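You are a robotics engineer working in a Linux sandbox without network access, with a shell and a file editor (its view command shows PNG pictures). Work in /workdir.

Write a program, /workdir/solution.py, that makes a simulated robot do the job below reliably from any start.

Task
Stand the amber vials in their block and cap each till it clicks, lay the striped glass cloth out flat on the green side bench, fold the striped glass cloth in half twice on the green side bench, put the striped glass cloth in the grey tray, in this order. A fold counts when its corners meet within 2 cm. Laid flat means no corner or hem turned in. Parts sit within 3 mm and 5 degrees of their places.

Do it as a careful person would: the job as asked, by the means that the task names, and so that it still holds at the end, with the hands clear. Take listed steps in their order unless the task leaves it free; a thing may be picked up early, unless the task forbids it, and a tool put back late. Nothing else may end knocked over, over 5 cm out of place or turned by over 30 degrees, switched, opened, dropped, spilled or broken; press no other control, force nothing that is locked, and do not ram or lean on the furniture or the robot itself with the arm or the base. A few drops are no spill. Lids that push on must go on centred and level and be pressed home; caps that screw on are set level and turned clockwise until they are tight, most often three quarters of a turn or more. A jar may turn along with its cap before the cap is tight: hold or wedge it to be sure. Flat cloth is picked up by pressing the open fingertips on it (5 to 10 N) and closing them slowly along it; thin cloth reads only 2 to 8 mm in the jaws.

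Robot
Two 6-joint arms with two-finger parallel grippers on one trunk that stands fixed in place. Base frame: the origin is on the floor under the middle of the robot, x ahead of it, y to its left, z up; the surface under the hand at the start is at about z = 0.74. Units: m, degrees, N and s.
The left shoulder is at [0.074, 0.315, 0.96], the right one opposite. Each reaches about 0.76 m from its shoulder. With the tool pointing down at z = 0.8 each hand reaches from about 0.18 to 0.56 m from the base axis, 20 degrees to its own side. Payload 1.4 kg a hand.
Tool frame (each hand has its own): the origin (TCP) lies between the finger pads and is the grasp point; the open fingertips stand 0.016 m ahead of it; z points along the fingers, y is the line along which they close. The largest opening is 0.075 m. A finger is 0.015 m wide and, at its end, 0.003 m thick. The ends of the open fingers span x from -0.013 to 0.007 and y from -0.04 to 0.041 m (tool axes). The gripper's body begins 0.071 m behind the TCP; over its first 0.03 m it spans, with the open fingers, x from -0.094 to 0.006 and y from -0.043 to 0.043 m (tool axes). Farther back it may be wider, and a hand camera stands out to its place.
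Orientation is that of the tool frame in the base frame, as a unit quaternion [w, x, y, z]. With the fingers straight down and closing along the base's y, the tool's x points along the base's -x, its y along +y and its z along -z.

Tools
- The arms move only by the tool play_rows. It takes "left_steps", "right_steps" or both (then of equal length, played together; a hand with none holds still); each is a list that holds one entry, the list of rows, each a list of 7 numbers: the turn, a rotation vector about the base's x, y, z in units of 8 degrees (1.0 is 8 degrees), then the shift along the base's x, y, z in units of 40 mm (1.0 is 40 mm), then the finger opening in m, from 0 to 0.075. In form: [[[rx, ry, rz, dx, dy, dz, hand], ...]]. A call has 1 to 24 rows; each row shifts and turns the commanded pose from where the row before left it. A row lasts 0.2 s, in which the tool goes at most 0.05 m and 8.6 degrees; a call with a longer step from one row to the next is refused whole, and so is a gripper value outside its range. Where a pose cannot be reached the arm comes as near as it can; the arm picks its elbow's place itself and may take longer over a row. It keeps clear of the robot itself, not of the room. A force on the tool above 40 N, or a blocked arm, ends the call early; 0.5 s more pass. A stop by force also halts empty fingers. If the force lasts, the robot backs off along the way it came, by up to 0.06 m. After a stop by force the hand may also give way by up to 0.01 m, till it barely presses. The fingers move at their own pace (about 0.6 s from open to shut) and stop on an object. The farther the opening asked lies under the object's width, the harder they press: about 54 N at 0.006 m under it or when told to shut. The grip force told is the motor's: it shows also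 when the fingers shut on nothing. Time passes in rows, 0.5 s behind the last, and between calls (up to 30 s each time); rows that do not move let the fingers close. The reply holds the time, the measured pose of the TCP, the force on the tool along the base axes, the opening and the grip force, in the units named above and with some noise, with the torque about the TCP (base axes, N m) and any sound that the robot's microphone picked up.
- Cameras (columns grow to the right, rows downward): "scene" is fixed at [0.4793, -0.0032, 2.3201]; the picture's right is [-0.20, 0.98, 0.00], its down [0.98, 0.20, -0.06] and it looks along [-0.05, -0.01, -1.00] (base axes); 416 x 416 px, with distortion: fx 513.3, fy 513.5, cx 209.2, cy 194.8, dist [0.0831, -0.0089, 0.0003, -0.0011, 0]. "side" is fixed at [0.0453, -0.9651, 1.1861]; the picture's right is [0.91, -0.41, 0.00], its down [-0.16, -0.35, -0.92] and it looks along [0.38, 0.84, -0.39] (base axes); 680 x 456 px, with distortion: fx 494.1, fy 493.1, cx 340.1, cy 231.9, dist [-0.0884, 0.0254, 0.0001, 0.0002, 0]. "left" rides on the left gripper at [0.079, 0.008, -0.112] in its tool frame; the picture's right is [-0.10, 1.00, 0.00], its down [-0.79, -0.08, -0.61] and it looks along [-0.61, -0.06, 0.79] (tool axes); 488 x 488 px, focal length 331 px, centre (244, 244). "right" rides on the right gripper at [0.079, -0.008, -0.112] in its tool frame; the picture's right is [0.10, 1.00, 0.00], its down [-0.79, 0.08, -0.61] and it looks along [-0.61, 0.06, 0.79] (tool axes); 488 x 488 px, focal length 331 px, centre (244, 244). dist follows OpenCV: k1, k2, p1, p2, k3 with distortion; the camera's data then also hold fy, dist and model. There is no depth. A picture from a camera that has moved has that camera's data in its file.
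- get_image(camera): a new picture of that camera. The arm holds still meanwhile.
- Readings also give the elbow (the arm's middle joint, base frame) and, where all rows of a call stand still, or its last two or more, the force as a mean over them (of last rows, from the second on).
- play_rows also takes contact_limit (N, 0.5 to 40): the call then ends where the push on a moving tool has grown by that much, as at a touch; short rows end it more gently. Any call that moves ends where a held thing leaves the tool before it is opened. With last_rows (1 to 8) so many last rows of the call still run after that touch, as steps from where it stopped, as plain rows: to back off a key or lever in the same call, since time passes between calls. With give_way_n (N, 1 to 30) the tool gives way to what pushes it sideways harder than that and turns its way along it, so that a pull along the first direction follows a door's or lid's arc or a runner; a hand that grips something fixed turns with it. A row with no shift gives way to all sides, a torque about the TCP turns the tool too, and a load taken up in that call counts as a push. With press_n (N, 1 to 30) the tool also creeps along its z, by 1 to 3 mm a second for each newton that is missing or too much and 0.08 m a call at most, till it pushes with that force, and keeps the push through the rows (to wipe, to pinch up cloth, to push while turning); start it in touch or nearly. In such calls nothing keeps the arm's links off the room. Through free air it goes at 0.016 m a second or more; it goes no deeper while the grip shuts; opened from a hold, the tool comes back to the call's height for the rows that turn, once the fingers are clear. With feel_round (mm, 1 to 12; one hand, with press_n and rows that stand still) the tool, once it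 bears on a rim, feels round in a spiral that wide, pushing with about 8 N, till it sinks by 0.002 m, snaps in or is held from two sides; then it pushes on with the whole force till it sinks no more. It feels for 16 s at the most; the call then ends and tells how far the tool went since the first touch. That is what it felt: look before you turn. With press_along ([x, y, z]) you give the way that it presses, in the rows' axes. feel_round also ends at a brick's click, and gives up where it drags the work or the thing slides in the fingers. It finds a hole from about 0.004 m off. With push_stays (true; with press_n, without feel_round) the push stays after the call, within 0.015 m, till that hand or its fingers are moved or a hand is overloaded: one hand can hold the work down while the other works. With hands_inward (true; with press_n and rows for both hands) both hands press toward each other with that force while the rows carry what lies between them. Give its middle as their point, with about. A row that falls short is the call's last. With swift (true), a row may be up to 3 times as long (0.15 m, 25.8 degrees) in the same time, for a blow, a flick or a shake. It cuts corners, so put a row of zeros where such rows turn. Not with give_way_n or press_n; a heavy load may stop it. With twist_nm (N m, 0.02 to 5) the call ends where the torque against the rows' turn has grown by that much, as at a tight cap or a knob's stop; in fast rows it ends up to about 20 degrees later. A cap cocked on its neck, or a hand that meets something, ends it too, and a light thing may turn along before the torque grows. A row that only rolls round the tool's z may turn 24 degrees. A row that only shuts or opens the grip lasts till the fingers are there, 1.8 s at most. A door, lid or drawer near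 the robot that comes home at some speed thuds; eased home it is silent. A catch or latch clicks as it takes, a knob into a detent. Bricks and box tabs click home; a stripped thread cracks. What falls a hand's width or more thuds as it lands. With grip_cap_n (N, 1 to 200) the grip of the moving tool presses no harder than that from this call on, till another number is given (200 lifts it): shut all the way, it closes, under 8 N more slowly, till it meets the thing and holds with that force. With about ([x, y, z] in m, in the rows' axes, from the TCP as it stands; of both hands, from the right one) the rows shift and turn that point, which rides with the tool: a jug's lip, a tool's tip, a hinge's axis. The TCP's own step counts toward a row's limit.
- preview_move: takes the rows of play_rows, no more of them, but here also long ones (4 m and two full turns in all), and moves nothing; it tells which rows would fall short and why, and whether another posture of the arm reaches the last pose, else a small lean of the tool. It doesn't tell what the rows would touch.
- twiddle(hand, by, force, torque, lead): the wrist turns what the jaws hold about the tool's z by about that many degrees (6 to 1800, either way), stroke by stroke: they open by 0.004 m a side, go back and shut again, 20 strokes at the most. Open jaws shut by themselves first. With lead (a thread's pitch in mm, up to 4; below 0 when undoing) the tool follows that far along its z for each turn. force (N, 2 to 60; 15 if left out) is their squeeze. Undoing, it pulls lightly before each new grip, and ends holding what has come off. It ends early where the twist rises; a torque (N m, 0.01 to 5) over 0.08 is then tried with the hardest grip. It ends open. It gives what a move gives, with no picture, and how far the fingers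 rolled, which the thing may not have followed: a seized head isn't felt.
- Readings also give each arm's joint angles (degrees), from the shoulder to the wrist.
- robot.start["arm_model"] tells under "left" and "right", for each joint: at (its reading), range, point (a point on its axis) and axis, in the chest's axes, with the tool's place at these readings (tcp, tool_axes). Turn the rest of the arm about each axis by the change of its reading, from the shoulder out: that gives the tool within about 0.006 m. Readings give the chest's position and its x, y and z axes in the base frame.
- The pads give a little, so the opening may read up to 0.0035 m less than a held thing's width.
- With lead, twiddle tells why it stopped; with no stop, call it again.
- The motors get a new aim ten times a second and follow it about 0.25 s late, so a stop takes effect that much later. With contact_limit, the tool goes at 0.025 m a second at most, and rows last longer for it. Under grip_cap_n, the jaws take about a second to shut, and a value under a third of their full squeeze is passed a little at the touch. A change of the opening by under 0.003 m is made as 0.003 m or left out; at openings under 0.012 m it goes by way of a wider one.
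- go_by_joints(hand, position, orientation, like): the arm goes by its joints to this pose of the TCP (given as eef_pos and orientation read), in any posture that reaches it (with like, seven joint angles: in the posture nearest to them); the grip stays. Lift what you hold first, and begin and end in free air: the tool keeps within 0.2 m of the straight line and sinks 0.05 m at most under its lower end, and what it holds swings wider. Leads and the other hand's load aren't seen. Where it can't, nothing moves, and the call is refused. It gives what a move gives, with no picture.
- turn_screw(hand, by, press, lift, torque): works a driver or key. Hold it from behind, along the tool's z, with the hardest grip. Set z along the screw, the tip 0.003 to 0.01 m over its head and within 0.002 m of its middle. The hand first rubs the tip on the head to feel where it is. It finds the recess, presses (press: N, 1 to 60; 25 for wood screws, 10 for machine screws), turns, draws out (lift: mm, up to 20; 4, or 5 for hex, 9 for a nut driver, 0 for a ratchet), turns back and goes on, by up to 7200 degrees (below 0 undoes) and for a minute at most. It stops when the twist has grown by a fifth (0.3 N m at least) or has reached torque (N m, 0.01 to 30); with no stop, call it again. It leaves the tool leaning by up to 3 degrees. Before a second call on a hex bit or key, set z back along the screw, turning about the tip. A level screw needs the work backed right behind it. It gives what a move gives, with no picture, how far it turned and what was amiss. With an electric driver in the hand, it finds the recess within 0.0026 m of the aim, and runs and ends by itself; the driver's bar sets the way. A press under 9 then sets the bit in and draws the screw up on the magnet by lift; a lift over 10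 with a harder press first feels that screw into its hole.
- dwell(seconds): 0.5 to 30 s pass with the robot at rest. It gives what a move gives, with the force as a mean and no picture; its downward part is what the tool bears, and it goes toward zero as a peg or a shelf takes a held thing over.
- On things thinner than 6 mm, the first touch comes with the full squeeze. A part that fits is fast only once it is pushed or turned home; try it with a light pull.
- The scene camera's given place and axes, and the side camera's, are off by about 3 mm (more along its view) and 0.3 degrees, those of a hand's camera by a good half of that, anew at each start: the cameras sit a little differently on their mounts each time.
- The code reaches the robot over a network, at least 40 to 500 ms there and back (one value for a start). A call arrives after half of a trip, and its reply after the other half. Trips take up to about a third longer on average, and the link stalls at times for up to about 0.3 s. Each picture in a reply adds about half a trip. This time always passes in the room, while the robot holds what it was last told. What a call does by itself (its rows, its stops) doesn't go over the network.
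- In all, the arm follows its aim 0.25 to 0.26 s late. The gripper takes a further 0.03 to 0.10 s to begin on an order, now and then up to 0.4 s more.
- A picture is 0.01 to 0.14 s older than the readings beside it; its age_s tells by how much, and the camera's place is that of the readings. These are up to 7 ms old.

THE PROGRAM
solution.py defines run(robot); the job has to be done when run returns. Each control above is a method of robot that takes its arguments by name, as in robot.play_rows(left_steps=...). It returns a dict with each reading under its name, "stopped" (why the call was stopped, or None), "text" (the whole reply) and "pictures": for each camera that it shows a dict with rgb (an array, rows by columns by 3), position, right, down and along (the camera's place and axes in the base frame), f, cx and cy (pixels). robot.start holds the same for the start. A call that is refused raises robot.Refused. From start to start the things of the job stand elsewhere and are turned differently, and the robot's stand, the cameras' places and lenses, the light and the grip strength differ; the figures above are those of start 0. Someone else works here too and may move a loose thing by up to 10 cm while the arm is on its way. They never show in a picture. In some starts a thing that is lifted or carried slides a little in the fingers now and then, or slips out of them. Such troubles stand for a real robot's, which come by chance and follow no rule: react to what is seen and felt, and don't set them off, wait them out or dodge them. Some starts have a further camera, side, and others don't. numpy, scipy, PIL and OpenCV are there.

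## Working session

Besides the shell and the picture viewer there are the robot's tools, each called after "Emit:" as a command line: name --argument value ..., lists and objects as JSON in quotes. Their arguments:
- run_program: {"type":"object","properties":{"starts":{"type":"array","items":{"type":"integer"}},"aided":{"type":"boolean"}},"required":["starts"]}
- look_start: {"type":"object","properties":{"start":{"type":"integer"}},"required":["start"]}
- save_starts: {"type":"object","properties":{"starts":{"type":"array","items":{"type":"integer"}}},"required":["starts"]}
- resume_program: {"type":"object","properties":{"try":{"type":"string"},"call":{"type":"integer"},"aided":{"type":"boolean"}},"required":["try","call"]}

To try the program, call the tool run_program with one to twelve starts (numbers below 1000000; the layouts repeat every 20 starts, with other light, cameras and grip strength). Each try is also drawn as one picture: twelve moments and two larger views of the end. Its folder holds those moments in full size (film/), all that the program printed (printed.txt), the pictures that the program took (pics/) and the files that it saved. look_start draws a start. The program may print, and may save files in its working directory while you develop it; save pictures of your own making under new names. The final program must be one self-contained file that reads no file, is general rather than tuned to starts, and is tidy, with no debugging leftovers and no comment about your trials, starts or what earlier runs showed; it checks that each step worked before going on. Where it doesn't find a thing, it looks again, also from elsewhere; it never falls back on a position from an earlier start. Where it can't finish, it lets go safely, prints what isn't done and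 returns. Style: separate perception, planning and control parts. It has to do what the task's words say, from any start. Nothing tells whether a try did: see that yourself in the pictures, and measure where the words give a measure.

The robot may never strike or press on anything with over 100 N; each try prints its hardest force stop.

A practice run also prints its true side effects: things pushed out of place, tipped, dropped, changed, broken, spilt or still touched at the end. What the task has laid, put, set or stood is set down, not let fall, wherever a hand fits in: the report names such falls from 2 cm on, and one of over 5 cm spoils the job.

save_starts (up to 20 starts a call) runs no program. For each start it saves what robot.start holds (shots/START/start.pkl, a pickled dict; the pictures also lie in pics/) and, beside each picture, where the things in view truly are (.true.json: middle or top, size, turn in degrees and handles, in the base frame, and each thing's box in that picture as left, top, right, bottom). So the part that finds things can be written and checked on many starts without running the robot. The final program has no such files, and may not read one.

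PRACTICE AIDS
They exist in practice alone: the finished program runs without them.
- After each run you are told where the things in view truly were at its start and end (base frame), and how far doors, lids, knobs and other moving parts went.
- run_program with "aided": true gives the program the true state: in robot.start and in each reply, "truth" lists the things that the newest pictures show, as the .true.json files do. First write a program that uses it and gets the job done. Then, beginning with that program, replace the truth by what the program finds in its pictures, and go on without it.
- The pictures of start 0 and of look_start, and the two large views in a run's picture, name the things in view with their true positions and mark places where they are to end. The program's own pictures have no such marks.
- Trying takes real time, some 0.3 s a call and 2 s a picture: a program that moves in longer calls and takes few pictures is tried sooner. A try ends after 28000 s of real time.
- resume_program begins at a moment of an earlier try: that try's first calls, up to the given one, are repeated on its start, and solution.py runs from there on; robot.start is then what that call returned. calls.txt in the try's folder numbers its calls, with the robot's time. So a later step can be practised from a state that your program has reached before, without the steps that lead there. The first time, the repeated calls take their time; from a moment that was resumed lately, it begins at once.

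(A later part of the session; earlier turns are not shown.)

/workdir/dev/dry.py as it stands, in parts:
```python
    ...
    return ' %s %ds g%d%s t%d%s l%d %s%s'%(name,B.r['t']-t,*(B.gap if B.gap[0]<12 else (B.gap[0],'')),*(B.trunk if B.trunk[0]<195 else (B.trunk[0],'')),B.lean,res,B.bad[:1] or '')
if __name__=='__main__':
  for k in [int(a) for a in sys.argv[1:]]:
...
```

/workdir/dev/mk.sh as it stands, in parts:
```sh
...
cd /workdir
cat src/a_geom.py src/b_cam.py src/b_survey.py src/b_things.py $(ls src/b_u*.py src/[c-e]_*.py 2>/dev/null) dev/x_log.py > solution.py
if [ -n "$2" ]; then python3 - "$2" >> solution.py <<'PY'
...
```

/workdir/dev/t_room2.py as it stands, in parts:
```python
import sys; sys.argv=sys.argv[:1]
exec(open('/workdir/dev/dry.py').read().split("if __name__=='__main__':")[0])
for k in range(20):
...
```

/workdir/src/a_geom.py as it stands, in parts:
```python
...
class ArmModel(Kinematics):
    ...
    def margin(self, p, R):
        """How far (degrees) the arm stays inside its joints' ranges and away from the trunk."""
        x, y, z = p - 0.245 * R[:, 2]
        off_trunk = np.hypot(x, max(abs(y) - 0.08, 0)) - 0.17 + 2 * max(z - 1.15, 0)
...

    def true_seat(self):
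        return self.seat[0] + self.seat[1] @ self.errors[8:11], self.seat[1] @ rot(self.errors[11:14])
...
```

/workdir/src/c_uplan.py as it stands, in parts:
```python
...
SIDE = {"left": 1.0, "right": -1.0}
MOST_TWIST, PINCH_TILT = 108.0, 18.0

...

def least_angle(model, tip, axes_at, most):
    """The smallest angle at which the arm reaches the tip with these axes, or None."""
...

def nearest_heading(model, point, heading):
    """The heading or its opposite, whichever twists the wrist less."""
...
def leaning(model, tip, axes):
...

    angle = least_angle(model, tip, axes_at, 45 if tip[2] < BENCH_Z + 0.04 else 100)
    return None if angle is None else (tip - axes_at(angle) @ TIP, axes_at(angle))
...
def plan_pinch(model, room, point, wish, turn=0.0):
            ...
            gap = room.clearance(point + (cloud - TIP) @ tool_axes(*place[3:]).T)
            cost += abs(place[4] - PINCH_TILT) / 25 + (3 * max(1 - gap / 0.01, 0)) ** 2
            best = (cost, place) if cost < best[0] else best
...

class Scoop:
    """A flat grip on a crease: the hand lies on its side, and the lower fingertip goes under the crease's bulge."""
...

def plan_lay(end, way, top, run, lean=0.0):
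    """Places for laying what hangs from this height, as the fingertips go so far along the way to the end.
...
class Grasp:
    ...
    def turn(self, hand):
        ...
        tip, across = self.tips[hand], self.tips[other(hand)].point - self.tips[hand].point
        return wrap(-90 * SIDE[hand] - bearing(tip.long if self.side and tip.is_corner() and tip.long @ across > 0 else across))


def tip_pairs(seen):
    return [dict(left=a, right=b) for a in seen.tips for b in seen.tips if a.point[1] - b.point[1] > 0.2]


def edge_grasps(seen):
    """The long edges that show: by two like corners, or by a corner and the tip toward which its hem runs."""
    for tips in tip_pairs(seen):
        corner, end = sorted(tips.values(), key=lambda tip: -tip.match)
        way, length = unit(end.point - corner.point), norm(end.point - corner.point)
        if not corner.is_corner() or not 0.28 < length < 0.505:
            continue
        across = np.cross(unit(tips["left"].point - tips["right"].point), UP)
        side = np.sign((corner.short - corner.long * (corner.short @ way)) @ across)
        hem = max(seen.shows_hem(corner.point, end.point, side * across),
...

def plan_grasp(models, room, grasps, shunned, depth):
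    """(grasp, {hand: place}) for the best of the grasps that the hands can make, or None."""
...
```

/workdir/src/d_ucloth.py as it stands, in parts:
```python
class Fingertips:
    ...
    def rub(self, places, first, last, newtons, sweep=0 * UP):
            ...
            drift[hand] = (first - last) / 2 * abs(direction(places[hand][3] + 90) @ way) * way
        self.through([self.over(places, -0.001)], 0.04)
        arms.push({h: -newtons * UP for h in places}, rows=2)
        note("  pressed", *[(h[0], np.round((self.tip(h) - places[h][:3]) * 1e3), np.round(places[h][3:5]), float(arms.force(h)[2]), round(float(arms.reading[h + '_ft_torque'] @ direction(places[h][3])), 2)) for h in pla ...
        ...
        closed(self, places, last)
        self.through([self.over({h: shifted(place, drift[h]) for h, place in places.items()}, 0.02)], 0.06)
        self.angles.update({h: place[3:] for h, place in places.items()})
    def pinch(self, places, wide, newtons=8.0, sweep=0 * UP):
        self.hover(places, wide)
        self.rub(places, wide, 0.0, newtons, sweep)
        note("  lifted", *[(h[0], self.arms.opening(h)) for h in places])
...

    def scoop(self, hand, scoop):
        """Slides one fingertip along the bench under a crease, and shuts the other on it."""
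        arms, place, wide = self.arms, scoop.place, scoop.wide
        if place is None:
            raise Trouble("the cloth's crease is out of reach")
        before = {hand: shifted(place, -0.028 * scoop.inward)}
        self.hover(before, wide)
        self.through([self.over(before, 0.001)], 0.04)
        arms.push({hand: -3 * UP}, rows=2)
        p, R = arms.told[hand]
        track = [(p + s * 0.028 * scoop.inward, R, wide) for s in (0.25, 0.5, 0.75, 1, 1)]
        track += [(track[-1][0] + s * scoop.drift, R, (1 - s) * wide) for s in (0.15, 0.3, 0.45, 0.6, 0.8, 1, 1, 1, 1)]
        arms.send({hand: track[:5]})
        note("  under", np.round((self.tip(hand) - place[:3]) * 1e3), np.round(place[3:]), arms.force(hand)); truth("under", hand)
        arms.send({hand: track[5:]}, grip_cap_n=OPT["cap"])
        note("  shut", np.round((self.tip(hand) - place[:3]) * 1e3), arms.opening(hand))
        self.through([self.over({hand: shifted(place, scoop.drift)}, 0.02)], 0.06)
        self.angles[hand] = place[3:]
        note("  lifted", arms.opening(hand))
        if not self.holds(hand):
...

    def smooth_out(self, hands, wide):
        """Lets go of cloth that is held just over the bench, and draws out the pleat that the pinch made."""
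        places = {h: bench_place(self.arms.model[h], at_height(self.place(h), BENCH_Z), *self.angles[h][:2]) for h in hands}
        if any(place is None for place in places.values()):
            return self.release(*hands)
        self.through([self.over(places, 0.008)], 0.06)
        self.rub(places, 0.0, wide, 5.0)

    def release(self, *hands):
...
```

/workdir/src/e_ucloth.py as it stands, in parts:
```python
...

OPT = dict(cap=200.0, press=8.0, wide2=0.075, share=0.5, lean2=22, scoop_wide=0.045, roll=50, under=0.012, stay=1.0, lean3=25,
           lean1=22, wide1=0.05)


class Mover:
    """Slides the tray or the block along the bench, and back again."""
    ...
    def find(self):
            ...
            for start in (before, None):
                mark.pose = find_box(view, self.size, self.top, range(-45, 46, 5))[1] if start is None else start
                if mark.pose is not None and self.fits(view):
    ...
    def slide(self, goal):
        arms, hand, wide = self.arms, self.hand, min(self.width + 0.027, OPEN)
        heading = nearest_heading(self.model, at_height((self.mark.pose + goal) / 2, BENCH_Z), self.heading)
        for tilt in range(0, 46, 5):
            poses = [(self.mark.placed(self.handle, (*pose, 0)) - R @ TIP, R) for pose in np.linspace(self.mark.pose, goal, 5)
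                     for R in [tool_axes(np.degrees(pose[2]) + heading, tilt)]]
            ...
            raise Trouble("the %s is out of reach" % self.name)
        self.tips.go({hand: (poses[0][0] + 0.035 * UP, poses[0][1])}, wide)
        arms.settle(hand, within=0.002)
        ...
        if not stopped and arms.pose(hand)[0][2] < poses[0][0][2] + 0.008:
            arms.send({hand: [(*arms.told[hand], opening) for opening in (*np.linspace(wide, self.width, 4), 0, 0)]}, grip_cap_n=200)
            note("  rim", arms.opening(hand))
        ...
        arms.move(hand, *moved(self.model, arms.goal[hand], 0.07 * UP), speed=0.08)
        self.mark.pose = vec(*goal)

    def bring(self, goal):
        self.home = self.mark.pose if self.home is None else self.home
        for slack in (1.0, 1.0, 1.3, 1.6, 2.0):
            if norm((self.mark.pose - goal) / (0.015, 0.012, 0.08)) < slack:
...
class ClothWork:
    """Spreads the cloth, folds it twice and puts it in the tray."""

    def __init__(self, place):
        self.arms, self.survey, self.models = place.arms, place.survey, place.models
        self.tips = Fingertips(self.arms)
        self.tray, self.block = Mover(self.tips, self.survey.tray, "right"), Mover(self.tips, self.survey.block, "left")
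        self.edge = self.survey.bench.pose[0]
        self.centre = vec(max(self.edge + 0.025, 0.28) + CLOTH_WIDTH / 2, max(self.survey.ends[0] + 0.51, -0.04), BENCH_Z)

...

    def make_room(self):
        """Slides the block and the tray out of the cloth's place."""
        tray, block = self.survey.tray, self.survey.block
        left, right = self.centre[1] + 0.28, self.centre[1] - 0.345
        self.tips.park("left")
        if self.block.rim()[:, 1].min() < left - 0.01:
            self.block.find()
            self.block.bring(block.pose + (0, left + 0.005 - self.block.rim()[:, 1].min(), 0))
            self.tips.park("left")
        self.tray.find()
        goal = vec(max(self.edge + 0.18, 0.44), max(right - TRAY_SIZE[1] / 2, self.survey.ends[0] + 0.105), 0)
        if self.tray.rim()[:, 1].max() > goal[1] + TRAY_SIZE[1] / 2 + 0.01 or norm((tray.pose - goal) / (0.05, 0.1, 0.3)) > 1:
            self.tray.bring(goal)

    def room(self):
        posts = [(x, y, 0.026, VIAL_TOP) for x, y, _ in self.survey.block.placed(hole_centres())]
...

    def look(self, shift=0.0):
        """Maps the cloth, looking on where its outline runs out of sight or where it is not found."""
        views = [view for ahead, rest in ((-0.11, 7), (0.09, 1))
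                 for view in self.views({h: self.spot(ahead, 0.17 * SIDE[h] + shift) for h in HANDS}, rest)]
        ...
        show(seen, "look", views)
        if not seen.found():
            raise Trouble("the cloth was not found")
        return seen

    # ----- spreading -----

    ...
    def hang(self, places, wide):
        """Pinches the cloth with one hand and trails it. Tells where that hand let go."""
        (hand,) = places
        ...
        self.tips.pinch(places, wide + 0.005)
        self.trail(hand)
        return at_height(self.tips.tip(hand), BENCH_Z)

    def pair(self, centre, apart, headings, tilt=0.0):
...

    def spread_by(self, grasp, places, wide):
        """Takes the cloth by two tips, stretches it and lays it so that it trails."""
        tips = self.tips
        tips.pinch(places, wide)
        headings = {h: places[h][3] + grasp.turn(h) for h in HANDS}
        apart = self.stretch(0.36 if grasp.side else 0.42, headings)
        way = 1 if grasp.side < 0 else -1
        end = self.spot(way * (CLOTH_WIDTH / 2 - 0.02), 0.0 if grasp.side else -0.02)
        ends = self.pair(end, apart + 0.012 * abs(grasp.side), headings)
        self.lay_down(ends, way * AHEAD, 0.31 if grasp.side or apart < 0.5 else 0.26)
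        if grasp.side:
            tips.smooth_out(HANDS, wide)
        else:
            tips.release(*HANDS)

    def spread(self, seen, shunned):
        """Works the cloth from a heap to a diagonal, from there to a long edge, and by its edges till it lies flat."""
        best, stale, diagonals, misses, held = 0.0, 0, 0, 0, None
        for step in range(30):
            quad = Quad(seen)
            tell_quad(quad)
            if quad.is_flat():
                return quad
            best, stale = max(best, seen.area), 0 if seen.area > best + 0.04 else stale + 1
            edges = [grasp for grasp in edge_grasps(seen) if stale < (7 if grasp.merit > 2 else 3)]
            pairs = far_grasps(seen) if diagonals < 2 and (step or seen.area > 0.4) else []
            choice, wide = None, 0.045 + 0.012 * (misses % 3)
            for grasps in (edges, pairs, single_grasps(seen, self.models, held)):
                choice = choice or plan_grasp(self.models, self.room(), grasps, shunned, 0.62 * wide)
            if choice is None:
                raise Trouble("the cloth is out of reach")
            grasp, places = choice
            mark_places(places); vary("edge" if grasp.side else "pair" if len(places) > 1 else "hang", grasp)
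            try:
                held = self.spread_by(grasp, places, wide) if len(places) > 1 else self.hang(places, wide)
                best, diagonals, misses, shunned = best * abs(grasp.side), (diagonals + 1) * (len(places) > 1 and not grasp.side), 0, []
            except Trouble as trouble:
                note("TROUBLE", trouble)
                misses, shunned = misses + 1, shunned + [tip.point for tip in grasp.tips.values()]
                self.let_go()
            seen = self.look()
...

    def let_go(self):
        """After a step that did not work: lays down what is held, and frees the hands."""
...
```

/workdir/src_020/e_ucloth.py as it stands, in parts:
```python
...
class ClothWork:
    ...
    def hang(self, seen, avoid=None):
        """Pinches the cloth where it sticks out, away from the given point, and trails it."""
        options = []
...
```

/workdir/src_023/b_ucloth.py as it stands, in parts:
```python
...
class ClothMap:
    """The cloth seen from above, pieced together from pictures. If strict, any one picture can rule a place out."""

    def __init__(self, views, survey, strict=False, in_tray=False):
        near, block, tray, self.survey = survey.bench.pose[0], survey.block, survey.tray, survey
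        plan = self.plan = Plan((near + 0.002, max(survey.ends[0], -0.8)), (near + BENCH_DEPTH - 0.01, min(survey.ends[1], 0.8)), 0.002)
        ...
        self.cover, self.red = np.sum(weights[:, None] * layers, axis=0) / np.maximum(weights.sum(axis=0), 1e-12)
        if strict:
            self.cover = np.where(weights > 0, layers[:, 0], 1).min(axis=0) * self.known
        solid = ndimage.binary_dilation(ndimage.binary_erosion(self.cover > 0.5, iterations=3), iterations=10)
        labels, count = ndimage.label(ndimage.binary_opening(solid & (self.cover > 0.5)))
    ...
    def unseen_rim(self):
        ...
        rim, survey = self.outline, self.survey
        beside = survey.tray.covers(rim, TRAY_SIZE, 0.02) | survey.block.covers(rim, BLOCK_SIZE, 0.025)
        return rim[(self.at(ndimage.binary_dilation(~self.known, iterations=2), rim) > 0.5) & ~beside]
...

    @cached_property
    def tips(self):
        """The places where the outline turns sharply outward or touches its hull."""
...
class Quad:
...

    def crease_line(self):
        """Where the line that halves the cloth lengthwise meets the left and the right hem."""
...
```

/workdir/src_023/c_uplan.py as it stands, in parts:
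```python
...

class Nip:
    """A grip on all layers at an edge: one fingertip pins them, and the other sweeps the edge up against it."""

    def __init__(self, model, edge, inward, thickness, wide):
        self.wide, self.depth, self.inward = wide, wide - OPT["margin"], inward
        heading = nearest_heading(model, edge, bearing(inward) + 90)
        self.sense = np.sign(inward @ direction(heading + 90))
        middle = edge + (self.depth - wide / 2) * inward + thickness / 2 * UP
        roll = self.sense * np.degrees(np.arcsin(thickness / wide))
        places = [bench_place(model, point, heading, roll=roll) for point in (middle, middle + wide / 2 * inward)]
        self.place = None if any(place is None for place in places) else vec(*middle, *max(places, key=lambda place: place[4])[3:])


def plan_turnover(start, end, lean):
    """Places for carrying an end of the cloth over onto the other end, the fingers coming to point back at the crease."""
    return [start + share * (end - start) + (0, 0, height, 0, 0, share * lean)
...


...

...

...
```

```bash
cd /workdir; cp -r src src_026; cat > dev/p27.py <<'E'
exec(open('/workdir/dev/ed.py').read())
with F('src/a_geom.py') as f:
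    f.between('        x, y, z = p - 0.245 * R[:, 2]','    def true_seat','''        x, y, z = p - self.shift() - 0.245 * R[:, 2]
        off_trunk = min(np.hypot(x, max(abs(y) - 0.08, 0)) - 0.17 + 2 * max(z - 1.15, 0),
                        np.hypot(x, 2 * max(abs(y) - 0.09, 0)) - 0.232 + 2 * max(z - 1.1, 0))
        return min(self.solve(p - self.shift(), R, self.errors[:6])[1], 200 * off_trunk)

''')
with F('src/b_ucloth.py') as f:
    f.sub('''near, block, tray, self.survey = survey.bench.pose[0], survey.block, survey.tray, survey''','''near, block, tray = survey.bench.pose[0], survey.block, survey.tray
        self.survey, self.in_tray = survey, in_tray''')
    f.sub('def __init__(self, views, survey, strict=False, in_tray=False):','def __init__(self, views, survey, in_tray=False):')
    f.sub(' If strict, any one picture can rule a place out.','')
    f.sub('''        if strict:
            self.cover = np.where(weights > 0, layers[:, 0], 1).min(axis=0) * self.known
''','')
    f.sub('beside = survey.tray.covers(rim, TRAY_SIZE, 0.02) | survey','beside = survey.tray.covers(rim, TRAY_SIZE, 0.02) & (not self.in_tray) | survey')
    f.sub('''    @cached_property
    def tips(self):''','''    def nearest_inside(self, point, margin):
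        """The point of the cloth that is nearest to the given one and this far inside the outline, or as far as any is."""
        depths = ndimage.distance_transform_edt(self.mask)[self.mask] * self.plan.cell
        cells = self.cells[depths >= min(margin, depths.max())]
        return cells[np.linalg.norm(cells - point, axis=1).argmin()]

    @cached_property
    def tips(self):''')
    f.between('    def crease_line(self):',None,'''    def end(self, side):
        """The middle of the left (1) or right (-1) end, and the way inward from there."""
        near, far = self.corners[[0, 3] if side > 0 else [1, 2]]
        inward = unit(np.cross(near - far, UP)) * -side
        points = (near + far) / 2 + 0.03 * inward + np.linspace(-0.02, 0.02, 5)[:, None] * unit(near - far)
        return points[2] + np.median([self.seen.span(point, inward)[0] for point in points]) * inward, inward

    def hem_middle(self, side):
        """As end, for the open cloth. The middle is found by the stripe that runs beside it, away from the red hem."""
        seen, (point, inward) = self.seen, self.end(side)
        to_red_hem = np.sign((seen.stripes[0].mean(axis=0) - self.centre) @ self.ahead) * self.ahead
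        line = point + np.arange(-0.028, 0.02, 0.0005)[:, None] * to_red_hem
        red = np.mean([seen.at(seen.red, line + depth * inward) for depth in (0.014, 0.02, 0.026)], axis=0)
        return line[ndimage.gaussian_filter1d(red, 5).argmax()] + STRIPE_WIDTH / 2 * to_red_hem, inward

    def missing_corner(self, number):
        """Where the outline cuts off this corner, and the way inward from there."""
        corner, before, after, opposite = self.corners[np.array([number, number - 1, number - 3, number - 2])]
        inward = unit(unit(opposite - before) + unit(opposite - after))
        ideal = before + after - opposite
        return ideal + (0.08 + self.seen.span(ideal + 0.08 * inward, inward)[0]) * inward, inward

    def is_open(self):
        """Whether most of the cloth lies open, its long side from left to right."""
        return self.seen.area > 0.88 and self.stripes_across

    def is_flat(self, least_match):
        short = np.abs(self.sides - np.tile((CLOTH_LENGTH, CLOTH_WIDTH), 2)) / np.tile((0.025, 0.02), 2)
        return self.seen.area > 0.94 and short.max() < 1 and self.matches.min() > least_match and self.bulge < 0.015 and self.dent < 0.02

    def is_folded(self, times):
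        """Whether the outline is roughly that of the cloth folded in half so many times."""
        excess = np.array(self.size) - (CLOTH_WIDTH / 2, CLOTH_LENGTH / times)
        return self.stripes_across and -0.04 < excess.min() and excess.max() < 0.06

    def mismatch(self, times):
        """How far the outline is from that of a fold whose corners meet; up to 1 they do."""
        seen, centre = self.seen, self.centre
        (right, left), (near, far) = seen.span(centre, self.left), seen.span(centre, self.ahead)
        depths = np.array([np.ptp(seen.span(centre + along * self.left, self.ahead)) for along in np.linspace(right + 0.02, left - 0.02, 5)])
        ends = np.array([seen.span(centre + along * self.ahead, self.left) for along in np.linspace(near + 0.02, far - 0.02, 3)])
        depth, length, least_match = ((0.166, 0.477, 0.8), (0.174, 0.237, 0.6))[times - 1]
        note("  measures", np.round(depths * 1e3), np.round(np.ptp(ends, axis=1) * 1e3), np.round((ends[2] - ends[0]) * 1e3), np.round(np.array(self.size) * 1e3), np.round(self.matches, 2), round(self.bulge * 1e3))
        return max(np.abs(depths - depth).max() / 0.008, np.abs(np.ptp(ends, axis=1) - length).max() / 0.008,
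                   np.abs(ends[2] - ends[0]).max() / (0.007 * times), (np.array(self.size) - (depth, length)).max() / 0.01,
                   (1 - self.matches[2:].min()) / (1 - least_match), self.bulge / 0.015)
''')
with F('src/c_uplan.py') as f:
    f.between('def least_angle(','def nearest_heading','''def least_angle(model, tips, axes_at, least, most):
    """The angle nearest to zero at which the arm reaches all these tips with these axes, or None."""
    def reached(angle):
        R = axes_at(angle)
        return all(model.margin(tip - R @ TIP, R) > 4 for tip in tips)

    good = next((angle for angle in sorted(range(least, most + 1, 5), key=abs) if reached(angle)), None)
    if good:
        bad = good - 5 * np.sign(good)
        for _ in range(4):
            good, bad = ((good + bad) / 2, bad) if reached((good + bad) / 2) else (good, (good + bad) / 2)
    return good


def bench_place(model, point, heading, tilt=PINCH_TILT, roll=0.0):
    """The place on this point with a tilt as near to the wished one as the arm reaches, or None."""
    tips = [at_height(point + 0.012 * direction(model.radial(point)), BENCH_Z + 0.02), at_height(point, BENCH_Z - 0.004)]
    extra = least_angle(model, tips, lambda angle: tool_axes(heading, tilt + angle, roll), -45, int(50 - tilt))
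    return None if extra is None else vec(*point[:3], heading, tilt + extra, roll)


''')
    f.sub('least_angle(model, tip, axes_at, 45 if','least_angle(model, [tip], axes_at, -40, 45 if')
    f.sub('cost += abs(place[4] - PINCH_TILT) / 25 + (3','cost += abs(place[4] - PINCH_TILT) / 25 + (place[4] < 10) + (3')
    f.between('class Scoop:','def plan_lay','''class Nip:
    """A grip on both layers at an edge: one fingertip pins them, and the other sweeps the edge up against it."""

    def __init__(self, model, edge, inward):
        self.wide, self.depth = OPT["nip"], OPT["nip"] - OPT["margin"]
        heading, self.sweep = bearing(inward) - 90, (self.wide / 2 + 0.005) * inward
        middle, roll = edge + (self.depth - self.wide / 2) * inward + 0.001 * UP, np.degrees(0.0025 / self.wide)
        places = [bench_place(model, point, heading, roll=roll) for point in (middle, middle + self.sweep)]
        self.place = None if any(place is None for place in places) else vec(*middle, *max(places, key=lambda place: place[4])[3:])


class Scoop:
    """A flat grip on a crease: the hand lies on its side, and the lower fingertip goes under the crease's bulge."""

    WIDE, ROLL, UNDER, RUN_UP = 0.045, 42.0, 0.016, 0.028

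    def __init__(self, model, edge, inward):
        heading, self.inward = bearing(inward) - 90, inward
        self.half = (self.WIDE / 2 + 0.003) * tool_axes(heading, 0, self.ROLL)[:, 1]
        self.place = bench_place(model, edge + self.UNDER * inward + self.half, heading, 0.0, self.ROLL)


def plan_turnover(start, end, apex, lean):
    """Places for carrying an end of the cloth over onto the other end, the fingers coming to point back at the crease."""
    return [start + share * (end - start) + (0, 0, height, 0, 0, -share * lean)
            for share, height in ((0.25, 0.63 * apex), (0.5, apex), (0.75, 0.67 * apex), (0.92, 0.042), (1, 0.011))]


def plan_stow(tray):
    """Places for drawing the folded cloth by its crease over the tray's rim and along its floor."""
    return [vec(*tray.placed((along, -0.004, BENCH_Z + height)), np.degrees(tray.pose[2]) - 90, 0, roll) for along, height, roll in
            ((0.22, OPT["over"], 42), (0.1, OPT["over"], 42), (-0.06, 0.04, 32), (-0.11, 0.018, 25))]


''')
    f.sub('''        return wrap(-90 * SIDE[hand] - bearing(tip.long if self.side and tip.is_corner() and tip.long @ across > 0 else across))
''','''        return wrap(-90 * SIDE[hand] - bearing(tip.long if self.side and tip.is_corner() and tip.long @ across > 0 else across))

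    def spot(self, seen, hand, wide):
        """Where the hand is to pinch, and the heading across which it is to close.

        A corner that lies open is taken at its tip. A pinch on a rumpled one would set the rumple, so it keeps off."""
        tip = self.tips[hand]
        if tip.match > CLEAN_CORNER:
            return tip.point + 0.62 * wide * tip.inward, bearing(tip.inward)
        if self.side:
            along = unit(self.tips[other(hand)].point - tip.point)
            across = self.side * SIDE[hand] * np.cross(UP, along)
            return seen.nearest_inside(tip.point + 0.085 * along - 0.02 * across, 0.022), bearing(across)
        inward = seen.inward(tip.point, 0.1)
        return seen.nearest_inside(tip.point + OPT["deep"] * inward, 0.012), bearing(inward)
''')
    f.between('def plan_grasp(',None,'''def handy_grasps(seen, models):
    """Any places along the outline, the better the nearer they are to the middle of a hand's reach."""
    tips = [Tip(seen, number) for number in range(0, len(seen.outline), 30)]
    return [Grasp(-10 * norm(tip.point - models[hand].middle), {hand: tip}) for tip in tips for hand in HANDS]


class SpreadPlan:
    """Chooses the grasps that take the cloth from a heap to a diagonal, to a long edge, and by its edges till it lies flat."""

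    def __init__(self, models):
        self.models, self.held, self.shunned = models, None, []
        self.widest, self.stale, self.diagonals, self.misses, self.steps = 0.0, 0, 0, 0, 0
        self.open_looks, self.free, self.flawed = 0, np.zeros(4), np.zeros(4)

    def wide(self):
        return 0.045 + 0.012 * (self.misses % 3)

    def is_done(self, quad):
        """Whether the cloth lies flat. The longer it has been worked on, the less sharply its corners need show."""
        self.open_looks += quad.is_open()
        self.flawed = (self.flawed + self.free) * (quad.matches < CLEAN_CORNER) * quad.is_open()
        self.free = np.zeros(4)
        return quad.is_flat(np.interp(self.open_looks, (4, 10), (CLEAN_CORNER, 0.55)))

    def stuck_corner(self, quad):
        """The number of a corner that stays turned in although it has hung free, or None."""
        number = int(quad.matches.argmin())
        if self.flawed[number] < 2 or np.sort(quad.matches)[1] < 0.55:
            return None
        self.flawed[number] = 1
        return number

    def best_of(self, grasps, seen, room):
        """(grasp, {hand: place}) for the best of the grasps that the hands can make, or None."""
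        def worth(grasp):
            return grasp.merit - sum(norm(tip.point - point) < 0.025 for tip in grasp.tips.values() for point in self.shunned) / 2

        best = (-np.inf, None)
        for grasp in sorted(grasps, key=worth, reverse=True)[:8]:
            if worth(grasp) > best[0]:
                plans = {hand: plan_pinch(self.models[hand], room, *grasp.spot(seen, hand, self.wide()),
                                          grasp.turn(hand) if len(grasp.tips) > 1 else 0.0) for hand in grasp.tips}
                places, cost = {hand: plan[1] for hand, plan in plans.items()}, sum(plan[0] for plan in plans.values())
                if cost < 25 and (len(places) == 1 or arm_gap(self.models, places) > 0.012) and worth(grasp) - cost / 15 > best[0]:
                    best = (worth(grasp) - cost / 15, (grasp, places))
        return best[1]

    def choose(self, seen, room):
        self.widest, self.stale = max(self.widest, seen.area), 0 if seen.area > self.widest + 0.04 else self.stale + 1
        edges = [grasp for grasp in edge_grasps(seen) if self.stale < (9 if seen.area > 0.88 else 4 if grasp.merit > 2 else 3)]
        pairs = far_grasps(seen) if self.diagonals < 2 and (self.steps or seen.area > 0.4) else []
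        self.steps, choice = self.steps + 1, None
        for grasps in (edges, pairs, single_grasps(seen, self.models, self.held)):
            choice = choice or self.best_of(grasps, seen, room)
        return choice or self.best_of(handy_grasps(seen, self.models), seen, room)

    def worked(self, grasp, held):
        self.widest, self.diagonals = self.widest * abs(grasp.side), (self.diagonals + 1) * (len(grasp.tips) > 1 and not grasp.side)
        self.held, self.misses, self.shunned, self.free = held, 0, [], vec(-1, -1, 1, 1) * grasp.side > 0

    def failed(self, grasp):
        self.misses, self.shunned = self.misses + 1, self.shunned + [tip.point for tip in grasp.tips.values()]
''')
    f.sub('MOST_TWIST, PINCH_TILT = 108.0, 18.0','MOST_TWIST, PINCH_TILT, CLEAN_CORNER = 108.0, 18.0, 0.8')
with F('src/d_ucloth.py') as f:
    f.between('        self.through([self.over(places, -0.001)], 0.04)\n        arms.push({h: -newtons','        self.through([self.over({h: shifted(place, drift[h])','''        done = 0.0
        for _ in range(3):
            poses = self.over({h: shifted(place, done * drift[h]) for h, place in places.items()}, -0.001)
            stopped = arms.through([{h: (*pose, first + done * (last - first)) for h, pose in poses.items()}], speed=0.04)
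            stopped = stopped or arms.push({h: -newtons * UP for h in places}, rows=2)
            note("  pressed", *[(h[0], np.round((self.tip(h) - places[h][:3]) * 1e3), np.round(places[h][3:5]), float(arms.force(h)[2])) for h in places])
            parts = np.r_[np.linspace(done, 1, int((1 - done) * abs(last - first) / 0.007) + 2)[1:], 1, 1, 1, 1]
            stopped = stopped or arms.send({h: [(arms.told[h][0] + (s - done) * drift[h], arms.told[h][1], first + s * (last - first))
                                                for s in parts] for h in places})
            if not stopped or "held thing" not in stopped:
                break
            done = max(np.clip((arms.opening(h) - first) / (last - first), 0, 1) for h in places)
            done = 1.0 if done > 0.75 else done
        if stopped:
            arms.hold(dict.fromkeys(places, last), rows=4)
''')
    f.between('    def scoop(self','    def smooth_out','''    def scoop(self, hand, scoop):
        """Slides one fingertip along the bench under a crease, and shuts the other on it."""
        arms, place, wide = self.arms, scoop.place, scoop.WIDE
        before = {hand: shifted(place, -scoop.RUN_UP * scoop.inward)}
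        self.hover(before, wide)
        self.through([self.over(before, 0.001)], 0.04)
        arms.push({hand: -3 * UP}, rows=2)
        p, R = arms.told[hand]
        track = [(p + s * scoop.RUN_UP * scoop.inward, R, wide) for s in (0.25, 0.5, 0.75, 1, 1)]
        track += [(track[-1][0] - s * scoop.half, R, (1 - s) * wide) for s in (0.15, 0.3, 0.45, 0.6, 0.8, 1, 1, 1, 1)]
        if arms.send({hand: track}):
            arms.hold({hand: 0.0}, rows=4)
        self.through([self.over({hand: shifted(place, -scoop.half)}, 0.02)], 0.06)
        self.angles[hand] = place[3:]
        note("  lifted", arms.opening(hand))
        if not self.holds(hand):
            raise Trouble("the fingers did not catch the cloth")

''')
    f.sub('''        self.hover(places, wide)
        self.rub(places, wide, 0.0, newtons, sweep)''','''        if any(place is None for place in places.values()):
            raise Trouble("the cloth is out of reach")
        mark_places(places)
        self.hover(places, wide)
        self.rub(places, wide, 0.0, newtons, sweep)''')
    f.sub('''        arms, place, wide = self.arms, scoop.place, scoop.WIDE
''','''        arms, place, wide = self.arms, scoop.place, scoop.WIDE
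        if place is None:
            raise Trouble("the cloth is out of reach")
''')
with F('src/d_ctrl.py') as f:
    f.sub('''            self.reading = self.robot.play_rows(**{h + "_steps": [rows[h][first:first + size]] for h in rows}, **options)
''','''            try:
                self.reading = self.robot.play_rows(**{h + "_steps": [rows[h][first:first + size]] for h in rows}, **options)
            except self.robot.Refused as refusal:
                self.relax(*rows)
                return str(refusal)
''')
with F('src/e_ucloth.py') as f:
    f.between('OPT = dict(','class Mover','''OPT = dict(nip=0.048, margin=0.01, press=13.0, apex=0.16, lean=50, bias=0.0, over=0.09, deep=0.08, tweak=0.022, lean1=22, wide1=0.05)


''')
    f.sub('find_box(view, self.size, self.top, range(-45, 46, 5))','find_box(view, self.size, self.top, np.degrees(before[2]) + np.arange(-90, 90, 5))')
    f.sub('''        heading = nearest_heading(self.model, at_height((self.mark.pose + goal) / 2, BENCH_Z), self.heading)
''','''        *middle, yaw = (self.mark.pose + goal) / 2
        heading = nearest_heading(self.model, middle, self.heading + np.degrees(yaw)) - np.degrees(yaw)
''')
    f.sub('np.linspace(self.mark.pose, goal, 5)','np.linspace(self.mark.pose, goal, 9)')
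    f.sub(', grip_cap_n=200)',')')
    f.sub('max(self.survey.ends[0] + 0.51, -0.04), BENCH_Z)','max(self.survey.ends[0] + 0.51, 0.02), BENCH_Z)')
    f.between('    def make_room(self):','    def room(self):','''    def make_room(self):
        """Slides the block and the tray out of the cloth's place."""
        tray, block, ends = self.survey.tray, self.survey.block, self.survey.ends
        self.tips.park(*HANDS)
        if self.block.home is None and self.block.rim()[:, 1].min() < 0.44:
            self.block.find()
            yaw = -np.radians(nearest_heading(self.models["left"], block.pose, -90))
            self.block.bring(vec(0.59, min(ends[1] - 0.07, 0.43), yaw))
            self.tips.park("left")
        self.tray.find()
        goal = vec(max(self.edge + 0.18, 0.44), max(self.centre[1] - 0.47, ends[0] + 0.105), 0)
        if self.tray.rim()[:, 1].max() > goal[1] + TRAY_SIZE[1] / 2 + 0.01 or norm((tray.pose - goal) / (0.05, 0.1, 0.3)) > 1:
            self.tray.bring(goal)

''')
    f.sub('def look(self, shift=0.0):','def look(self, y=None):')
    f.sub('''        views = [view for ahead, rest''','''        shift = 0.0 if y is None else y - self.centre[1]
        views = [view for ahead, rest''')
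    f.sub('''        if not seen.found():
            raise Trouble("the cloth was not found")
        return seen
''','''        if not seen.found():
            raise Trouble("the cloth was not found")
        quad = Quad(seen); tell_quad(quad)
        return quad
''')
    f.between('    def spread_by(self','    def let_go(self','''    def spread_by(self, grasp, places, wide):
        """Takes the cloth by two tips, stretches it and lays it so that it trails."""
        tips, beyond = self.tips, {h: norm(places[h][:3] - grasp.tips[h].point) for h in HANDS}
        tips.pinch(places, wide)
        headings = {h: places[h][3] + grasp.turn(h) for h in HANDS}
        apart = self.stretch(0.36 if grasp.side else 0.42, headings)
        way = 1 if grasp.side < 0 else -1
        end = self.spot(way * (CLOTH_WIDTH / 2 - 0.02), (beyond["right"] - beyond["left"]) / 2 - 0.02 * (not grasp.side))
        ends = self.pair(end, apart + 0.012 * abs(grasp.side), headings)
        self.lay_down(ends, way * AHEAD, 0.31 if grasp.side or apart + sum(beyond.values()) < 0.555 else 0.26)
        if grasp.side:
            tips.smooth_out(HANDS, wide)
        else:
            tips.release(*HANDS)

    def tweak(self, point, inward):
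        """Pinches up a turned-in corner across its crease, so that it comes loose."""
        hand, point = self.nearer_hand(point), point + OPT["tweak"] * inward
        place = bench_place(self.models[hand], point, nearest_heading(self.models[hand], point, bearing(inward) + 90))
        self.tips.pinch({hand: place}, 0.034)
        self.tips.release(hand)

    def spread(self):
        """Works on the cloth until it lies flat, or until time is up and it at least lies open."""
        plan = SpreadPlan(self.models)
        while True:
            quad = self.look()
            if plan.is_done(quad) or self.lateness() > 1 and quad.is_open():
                return quad
            corner = plan.stuck_corner(quad)
            if corner is not None:
                vary("tweak", corner)
                self.attempt(self.tweak, *quad.missing_corner(corner))
                continue
            choice = plan.choose(quad.seen, self.room())
            if choice is None or self.lateness() > 1.3:
                raise Trouble("the cloth could not be laid flat")
            grasp, places = choice
            vary("edge" if grasp.side else "pair" if len(places) > 1 else "hang", grasp)
            if len(places) > 1 and self.attempt(self.spread_by, grasp, places, plan.wide()):
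                plan.worked(grasp, None)
            elif len(places) == 1 and self.attempt(self.hang, places, plan.wide()):
                plan.worked(grasp, at_height(self.tips.tip(*places), BENCH_Z))
            else:
                plan.failed(grasp)

    # ----- folding and putting away -----

    def fold_lengthwise(self, quad):
        """Lifts the cloth by the middles of its short hems and lays it down doubled, the crease toward the robot."""
        tips, wide, middles = self.tips, OPT["wide1"], {h: quad.hem_middle(SIDE[h]) for h in HANDS}
        places = {h: bench_place(self.models[h], point + 0.02 * inward, bearing(inward)) for h, (point, inward) in middles.items()}
        note("  midline", [np.round(middles[h][0][:2] * 1e3).tolist() for h in HANDS])
        tips.pinch(places, wide)
        hang, apart = (CLOTH_WIDTH - wide) / 2, norm((places["left"] - places["right"])[:3]) + 0.004
        ends = self.pair(self.crease, apart, {h: -90 * SIDE[h] for h in HANDS}, PINCH_TILT)
        tips.carry({h: shifted(tips.place(h), (hang + 0.02) * UP) for h in HANDS}, speed=0.1)
        truth("turned", None)
        self.lay_down(ends, -AHEAD, hang + 0.008, 0.12, OPT["lean1"])
        tips.release(*HANDS)

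    def fold_across(self, quad):
        """Nips the right end of the doubled cloth and lays it on the left end."""
        tips, hand, (edge, inward), (hem, back) = self.tips, "left", quad.end(-1), quad.end(1)
        nip = Nip(self.models[hand], edge, inward)
        tips.park(other(hand))
        tips.pinch({hand: nip.place}, nip.wide, OPT["press"], nip.sweep)
        start = shifted(nip.place, nip.sweep)
        end = vec(*(hem + (nip.depth - OPT["bias"]) * back), bearing(-back) - 90, start[4], 0)
        note("  nip", np.round(edge * 1e3), np.round(hem * 1e3), np.round(start, 3), np.round(end, 3)); mark_places({0: end})
        path = [{hand: place} for place in plan_turnover(start, end, OPT["apex"], OPT["lean"])]
        tips.carry(*path[:2], speed=0.12)
        truth("turned", "right")
        tips.carry(*path[2:], speed=0.1)
        self.arms.settle(hand, within=0.002)
        truth("laid", hand); note("  at", np.round((tips.tip(hand) - end[:3]) * 1e3))
        tips.release(hand)

    def stow(self, quad):
        """Brings the tray beside the folded cloth, takes the cloth by its last crease and draws it into the tray."""
        tips, hand, (edge, inward) = self.tips, "right", quad.end(-1)
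        tips.park(other(hand))
        self.tray.find()
        self.tray.bring(vec(quad.centre[0], edge[1] - 0.1 - TRAY_SIZE[0] / 2, np.pi / 2))
        tips.scoop(hand, Scoop(self.models[hand], edge, inward))
        path = [{hand: place} for place in plan_stow(self.survey.tray)]
        tips.carry(*path[:2], speed=0.08)
        truth("carried", hand)
        tips.carry(*path[2:], speed=0.08)
        truth("laid", hand)
        tips.release(hand)

    def is_stowed(self, quad):
        return self.survey.tray.covers(quad.seen.outline, TRAY_SIZE, 0.0).all()

    # ----- the whole -----

    def lateness(self):
        """How much of the time allowed for the cloth has passed."""
        return (self.arms.reading["t"] - self.began) / self.TIME_ALLOWED

    def attempt(self, step, *arguments):
        """Does a step, and lets go safely if it does not work. Tells whether it did."""
        try:
            step(*arguments)
        except Trouble as trouble:
            note("TROUBLE", trouble)
            self.let_go()
            return False
        return True

    def repeat(self, step, quad, as_before):
        """Does a step and looks at the result, again as long as the cloth lies as before."""
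        for _ in range(3):
            vary(step.__name__, None)
            self.attempt(step, quad)
            quad = self.look(0.0 if step == self.stow else self.crease[1])
            if not as_before(quad):
                break
        return quad

    def is_good(self, quad, times):
        """Whether a fold is good enough to go on with; once time is up, any is."""
        note("  mismatch %.2f" % quad.mismatch(times))
        return quad.is_folded(times) and (quad.mismatch(times) < OPT["slack"] or self.lateness() > 1)

    def work_through(self):
        """One go at all the steps. It ends at the first that did not come out well."""
        self.undone = ["laying the cloth flat", "folding it once", "folding it twice", "putting it in the tray"]
        self.make_room()
        quad = self.spread()
        self.undone[0] *= not quad.is_flat(0.55)
        quad = self.repeat(self.fold_lengthwise, quad, lambda quad: quad.is_flat(0.55))
        if not self.is_good(quad, 1):
            return
        self.undone[1] *= quad.mismatch(1) > 1.5
        quad = self.repeat(self.fold_across, quad, lambda quad: quad.is_folded(1) and quad.mismatch(1) < 1.5)
        if not self.is_good(quad, 2):
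            return
        self.undone[2] *= quad.mismatch(2) > 1.5
        quad = self.repeat(self.stow, quad, lambda quad: quad.is_folded(2) and not self.is_stowed(quad))
        self.undone[3] *= not (self.is_stowed(quad) and self.is_good(quad, 2))

    def run(self):
        for _ in range(12):
            self.attempt(self.work_through)
            if not self.undone[3] or self.lateness() > 1.15:
                break
        for mover in (self.tray, self.block):
            if not any(self.attempt(self.put_back, mover) for _ in range(2)):
                self.undone.append("putting the %s back" % mover.name)

    def put_back(self, mover):
        self.tips.park(*HANDS)
        mover.put_back()

''')
    f.sub('''        self.trail(hand)
        return at_height(self.tips.tip(hand), BENCH_Z)
''','''        self.trail(hand)
''')
    f.sub('trails it. Tells where that hand let go."""','trails it."""')
    f.sub('''    """Spreads the cloth, folds it twice and puts it in the tray."""

''','''    """Spreads the cloth, folds it twice and puts it in the tray."""

    TIME_ALLOWED = 1800.0

''')
    f.sub('''0.02), BENCH_Z)

    def spot(''','''0.02), BENCH_Z)
        self.crease = vec(max(self.edge + 0.03, 0.3), 0.1, BENCH_Z)
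        self.began, self.undone = self.arms.reading["t"], []

    def spot(''')
    f.sub('lean1=22, wide1=0.05)','lean1=22, wide1=0.05, slack=1.0)')
E
python3 dev/p27.py && python3 - <<'E'
exec(open('/workdir/dev/ed.py').read())
with F('dev/dry.py') as f:
    f.between("if __name__=='__main__':",None,'''def tell_quad(q): pass
def vial_gap(B,W):
    return 0
if __name__=='__main__':
  for k in [int(a) for a in sys.argv[1:]]:
    B,W,C=setup(k); out=[]
    def lookq(c,sx,sy,psi=0,y=None): B.poly=(c,sx,sy,psi); return C.look(y)
    ap=C.tips.apart; C.tips.apart=lambda:min(ap(),B.taut)
    def act(kind,c,sx,sy,taut=9,side=0):
        m=lookq(c,sx,sy).seen; B.taut=taut
        G=single_grasps(m,W.models,None) if kind=='hang' else far_grasps(m) if kind=='pair' else [g for g in edge_grasps(m) if g.side==side]
        if kind=='deep':
            for g in G: g.tips['left'].match=.3
        ch=SpreadPlan(W.models).best_of(G,m,C.room())
        if ch is None: raise Trouble('no grasp %d'%len(G))
        C.hang(ch[1],.045) if kind=='hang' else C.spread_by(*ch,.045); B.taut=9
    out.append(attempt(B,'room',C.make_room))
    if not os.environ.get('FOLDS'):
        out.append(attempt(B,'hang',lambda:act('hang',C.spot(),.18,.4)))
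        out.append(attempt(B,'diag',lambda:act('pair',C.spot(),.336,.474,.55)))
        for n in (1,-1): out.append(attempt(B,'edge%d'%n,lambda:act('edge',C.spot(),.336,.474,.43,n)))
        for n in (1,-1): out.append(attempt(B,'deep%d'%n,lambda:act('deep',C.spot(),.336,.474,.37,n)))
        q=lookq(C.spot(),.336,.474)
        for n in range(4): out.append(attempt(B,'tw%d'%n,lambda:C.tweak(*q.missing_corner(n))))
    out.append(attempt(B,'f1',lambda:C.fold_lengthwise(lookq(C.spot(),.336,.474))))
    mid=C.crease+(.07,0,0)
    out.append(attempt(B,'f2',lambda:C.fold_across(lookq(mid,.168,.474,0,.1))))
    out.append(attempt(B,'stow',lambda:C.stow(lookq(mid+(0,.118,0),.174,.237,0,.1))))
    if k%2: out.append(attempt(B,'room2',C.make_room))
    out.append(attempt(B,'back',lambda:(C.put_back(C.tray),C.put_back(C.block))))
    print(k,'edge %.2f mid %.2f'%(C.edge,C.centre[1]),'|'.join(out),flush=True)
''')
E
(python3 dev/dry.py 18 5 & python3 dev/dry.py 10 3; wait) 2>&1 | cut -c1-1200
```

```text
10 edge 0.19 mid 0.08  room 21s g352 t258 l36 | hang 39s g64 t198 l88 | diag 40s g213 t225 l53 | edge1 44s g178 t226 l68 | edge-1 43s g204 t202 l25 | deep1 43s g140 t224 l67 | deep-1 42s g179 t202 l26 | tw0 13s g234 t343 l16 | tw1 12s g243 t252 l16 | tw2 14s g244 t254 l23 | tw3 14s g291 t343 l23 | f1 32s g215 t224 l30 | f2 32s g213 t220 l52 | stow 46s g212 t226 l52 | back 2s g477 t410 l24 TROUBLE the tray is out of reach
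18 edge 0.29 mid 0.02  room 33s g352 t258 l20 | hang 40s g146 t231 l80 | diag 40s g210 t310 l55 | edge1 42s g188 t310 l69 | edge-1 42s g185 t218 l32 | deep1 43s g143 t264 l71 | deep-1 42s g173 t211 l31 | tw0 12s g238 t285 l18 | tw1 12s g216 t276 l18 | tw2 14s g218 t275 l30 | tw3 14s g308 t285 l30 | f1 32s g219 t264 l33 | f2 32s g216 t242 l53 | stow 48s g215 t259 l53 | back 34s g380 t294 l24 
3 edge 0.24 mid 0.02  room 35s g352 t258 l20 | hang 40s g119 t205 l81 | diag 40s g212 t272 l51 | edge1 43s g179 t273 l68 | edge-1 41s g173 t221 l23 | deep1 44s g140 t236 l70 | deep-1 42s g177 t215 l26 | tw0 13s g239 t305 l12 | tw1 12s g244 t259 l13 | tw2 14s g245 t259 l20 | tw3 14s g286 t304 l20 | f1 33s g214 t251 l29 | f2 33s g213 t220 l52 | stow 48s g212 t226 l52 | room2 20s g362 t257 l24 | back 27s g478 t410 l21 
5 edge 0.14 mid 0.02  room 35s g352 t258 l20 | hang 40s g119 t191@4/trai186/lay169:4/5 l79 | diag 39s g212 t272 l42 | edge1 42s g179 t273 l55 | edge-1 41s g173 t221 l23 | deep1 43s g140 t236 l58 | deep-1 42s g177 t215 l26 | tw0 13s g239 t305 l12 | tw1 12s g244 t259 l13 | tw2 14s g245 t259 l20 | tw3 14s g286 t304 l20 | f1 33s g214 t251 l29 | f2 33s g213 t220 l52 | stow 48s g212 t226 l52 | room2 20s g362 t257 l24 | back 26s g478 t409 l21 
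```

```bash
cd /workdir; python3 - <<'E'
exec(open('/workdir/dev/ed.py').read())
with F('src/c_uplan.py') as f:
    f.sub('def plan_turnover(','''def plan_slide(model, mark, handle, heading, goal):
    """(share, poses) for sliding a landmark by this point of it toward the goal: all the way if one grip reaches, else half."""
    for share in (1.0, 0.5):
        steps = np.linspace(mark.pose, mark.pose + share * (goal - mark.pose), 9)
        turn = nearest_heading(model, steps[4], heading + np.degrees(steps[4, 2])) - np.degrees(steps[4, 2])
        for tilt in sorted(range(-15, 36, 5), key=abs):
            poses = [exact_pose(vec(*mark.placed(handle, (*step, 0)), np.degrees(step[2]) + turn, tilt, 0)) for step in steps]
            if min(model.margin(p + z * UP, R) for p, R in poses for z in (0, 0.07)) > 3:
                return share, poses
    return 0.0, None


def plan_turnover(''')
with F('src/e_ucloth.py') as f:
    f.between("        *middle, yaw = (self.mark.pose","        self.tips.go({hand: (poses[0][0] + 0.035",'''        share, poses = plan_slide(self.model, self.mark, self.handle, self.heading, goal)
        if poses is None:
            raise Trouble("the %s is out of reach" % self.name)
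''')
    f.sub("        self.mark.pose = vec(*goal)\n","        self.mark.pose = self.mark.pose + share * (goal - self.mark.pose)\n")
    f.sub("for slack in (1.0, 1.0, 1.3, 1.6, 2.0):","for slack in (1.0, 1.0, 1.0, 1.3, 1.6, 2.0):")
E
cat > dev/e27.py <<'E'
import traceback
RNG=np.random.default_rng(START)
class Late(Exception): pass
def now(): return [l[2]['t'] for l in _R[0].log if l[2].get('t') is not None][-1]
LIMIT=[1700]
KEYS=dict(fold_across=dict(lean=[40,55],apex=[.13,.17]),stow=dict(over=[.07,.095]),tweak=dict(tweak=[.016,.022,.03,.04]),fold_lengthwise={})
NAMES=dict(fold_lengthwise='FOLD 1',fold_across='FOLD 2',stow='STOW',tweak='TWEAK')
def vary(tag,g):
    if tag in KEYS:
        OPT.update({k:float(RNG.choice(v)) for k,v in KEYS[tag].items()}); note(NAMES[tag],{k:OPT[k] for k in KEYS[tag]},g if g is not None else ''); return
    if now()>LIMIT[0]: raise Late()
    note('V',tag,dict(side=int(g.side),merit=round(float(g.merit),1),m=[round(float(t.match),2) for t in g.tips.values()]))
def tell_quad(q): note('Q %.2f'%q.seen.area,np.round(q.sides*1e3),np.round(q.matches,2),'%.0f %.0f'%(q.bulge*1e3,q.dent*1e3),'flat' if q.is_flat(.8) else '')
_done=SpreadPlan.is_done
SpreadPlan.is_done=lambda s,q:_done(s,q) or (s.open_looks>9 and q.is_open())
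def go(R):
    W=Workplace(R); W.calibrate(); V=VialWork(W); V.run(); note('VIALS',V.filled,V.unclicked,now())
    C=ClothWork(W); C.TIME_ALLOWED=1e5; OPT['slack']=3.0; LIMIT[0]=now()+1250; cycle=START
    try:
        while now()<LIMIT[0]-120:
            cycle+=1; OPT['deep']=(.055,.08)[cycle%2]; note('CYCLE',OPT['deep'],now())
            C.attempt(C.work_through); note('UNDONE',C.undone)
    except Late: pass
    for m in (C.tray,C.block): C.attempt(C.put_back,m)
    C.tips.park(*HANDS); truth('end')
E
(FOLDS=1 python3 dev/dry.py 0 1 2 4 6 7 8 9 10 & FOLDS=1 python3 dev/dry.py 11 12 13 14 15 16 17 19; wait) 2>&1 | cut -c1-500
```

```text
11 edge 0.24 mid 0.02  room 35s g352 t258 l20 | f1 34s g213 t251 l29 | f2 34s g212 t221 l52 | stow 50s g212 t227 l52 | room2 20s g363 t257 l24 | back 26s g477 t411 l21 
0 edge 0.24 mid 0.02  room 30s g352 t258 l20 | f1 34s g213 t251 l29 | f2 34s g212 t221 l52 | stow 52s g212 t227 l52 | back 33s g362 t257 l24 
12 edge 0.19 mid 0.02  room 30s g352 t258 l20 | f1 34s g213 t251 l29 | f2 34s g212 t221 l52 | stow 50s g212 t227 l52 | back 33s g363 t257 l24 
1 edge 0.24 mid 0.02  room 30s g352 t258 l20 | f1 34s g213 t251 l29 | f2 34s g212 t221 l52 | stow 52s g212 t227 l52 | room2 20s g362 t257 l24 | back 26s g475 t411 l21 
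13 edge 0.29 mid 0.02  room 21s g352 t258 l15 TROUBLE the tray is out of reach| f1 34s g214 t264 l33 | f2 34s g215 t243 l53 | stow 10s g214 t259 l53 TROUBLE the tray is out of reach| room2 3s g396 t320 l19 TROUBLE the tray is out of reach| back 12s g477 t410 l16 
2 edge 0.19 mid 0.02  room 32s g352 t258 l20 | f1 34s g213 t251 l29 | f2 34s g212 t221 l52 | stow 50s g212 t227 l52 | back 33s g357 t257 l24 
14 edge 0.19 mid 0.02  room 32s g352 t258 l20 | f1 34s g213 t251 l29 | f2 34s g212 t221 l52 | stow 50s g212 t227 l52 | back 32s g362 t257 l24 
4 edge 0.24 mid 0.02  room 16s g352 t258 l20 | f1 34s g209 t252 l29 | f2 34s g212 t221 l52 | stow 53s g211 t227 l52 | back 33s g362 t257 l24 
15 edge 0.24 mid 0.02  room 30s g352 t258 l20 | f1 34s g213 t251 l29 | f2 34s g212 t221 l52 | stow 50s g212 t227 l52 | room2 20s g363 t257 l24 | back 27s g477 t411 l21 
6 edge 0.29 mid 0.02  room 35s g352 t258 l20 | f1 34s g217 t264 l33 | f2 34s g215 t243 l53 | stow 50s g214 t259 l53 | back 32s g362 t278 l24 
16 edge 0.24 mid 0.02  room 34s g352 t258 l20 | f1 34s g211 t251 l29 | f2 34s g212 t221 l52 | stow 52s g212 t227 l52 | back 44s g346 t257 l24 
7 edge 0.19 mid 0.02  room 35s g352 t258 l20 | f1 34s g213 t251 l29 | f2 34s g212 t221 l52 | stow 50s g212 t227 l52 | room2 20s g363 t257 l24 | back 27s g477 t411 l21 
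17 edge 0.24 mid 0.02  room 34s g352 t258 l20 | f1 34s g211 t251 l29 | f2 34s g212 t221 l52 | stow 52s g212 t227 l52 | room2 20s g362 t257 l24 | back 30s g437 t393 l21 
19 edge 0.24 mid 0.02  room 32s g352 t258 l20 | f1 34s g213 t251 l29 | f2 34s g212 t221 l52 | stow 52s g212 t227 l52 | room2 20s g362 t257 l24 | back 28s g478 t411 l21 
8 edge 0.19 mid 0.02  room 20s g352 t258 l7 | f1 34s g211 t251 l29 | f2 34s g212 t221 l52 | stow 47s g211 t227 l52 | back 23s g336 t264 l24 
9 edge 0.19 mid 0.02  room 36s g352 t258 l20 | f1 34s g213 t251 l29 | f2 34s g212 t221 l52 | stow 50s g212 t227 l52 | room2 20s g363 t257 l24 | back 28s g477 t411 l21 
10 edge 0.19 mid 0.08  room 21s g352 t258 l36 | f1 34s g211 t228 l36 | f2 34s g212 t221 l52 | stow 48s g211 t227 l52 | back 36s g334 t257 l35 
```

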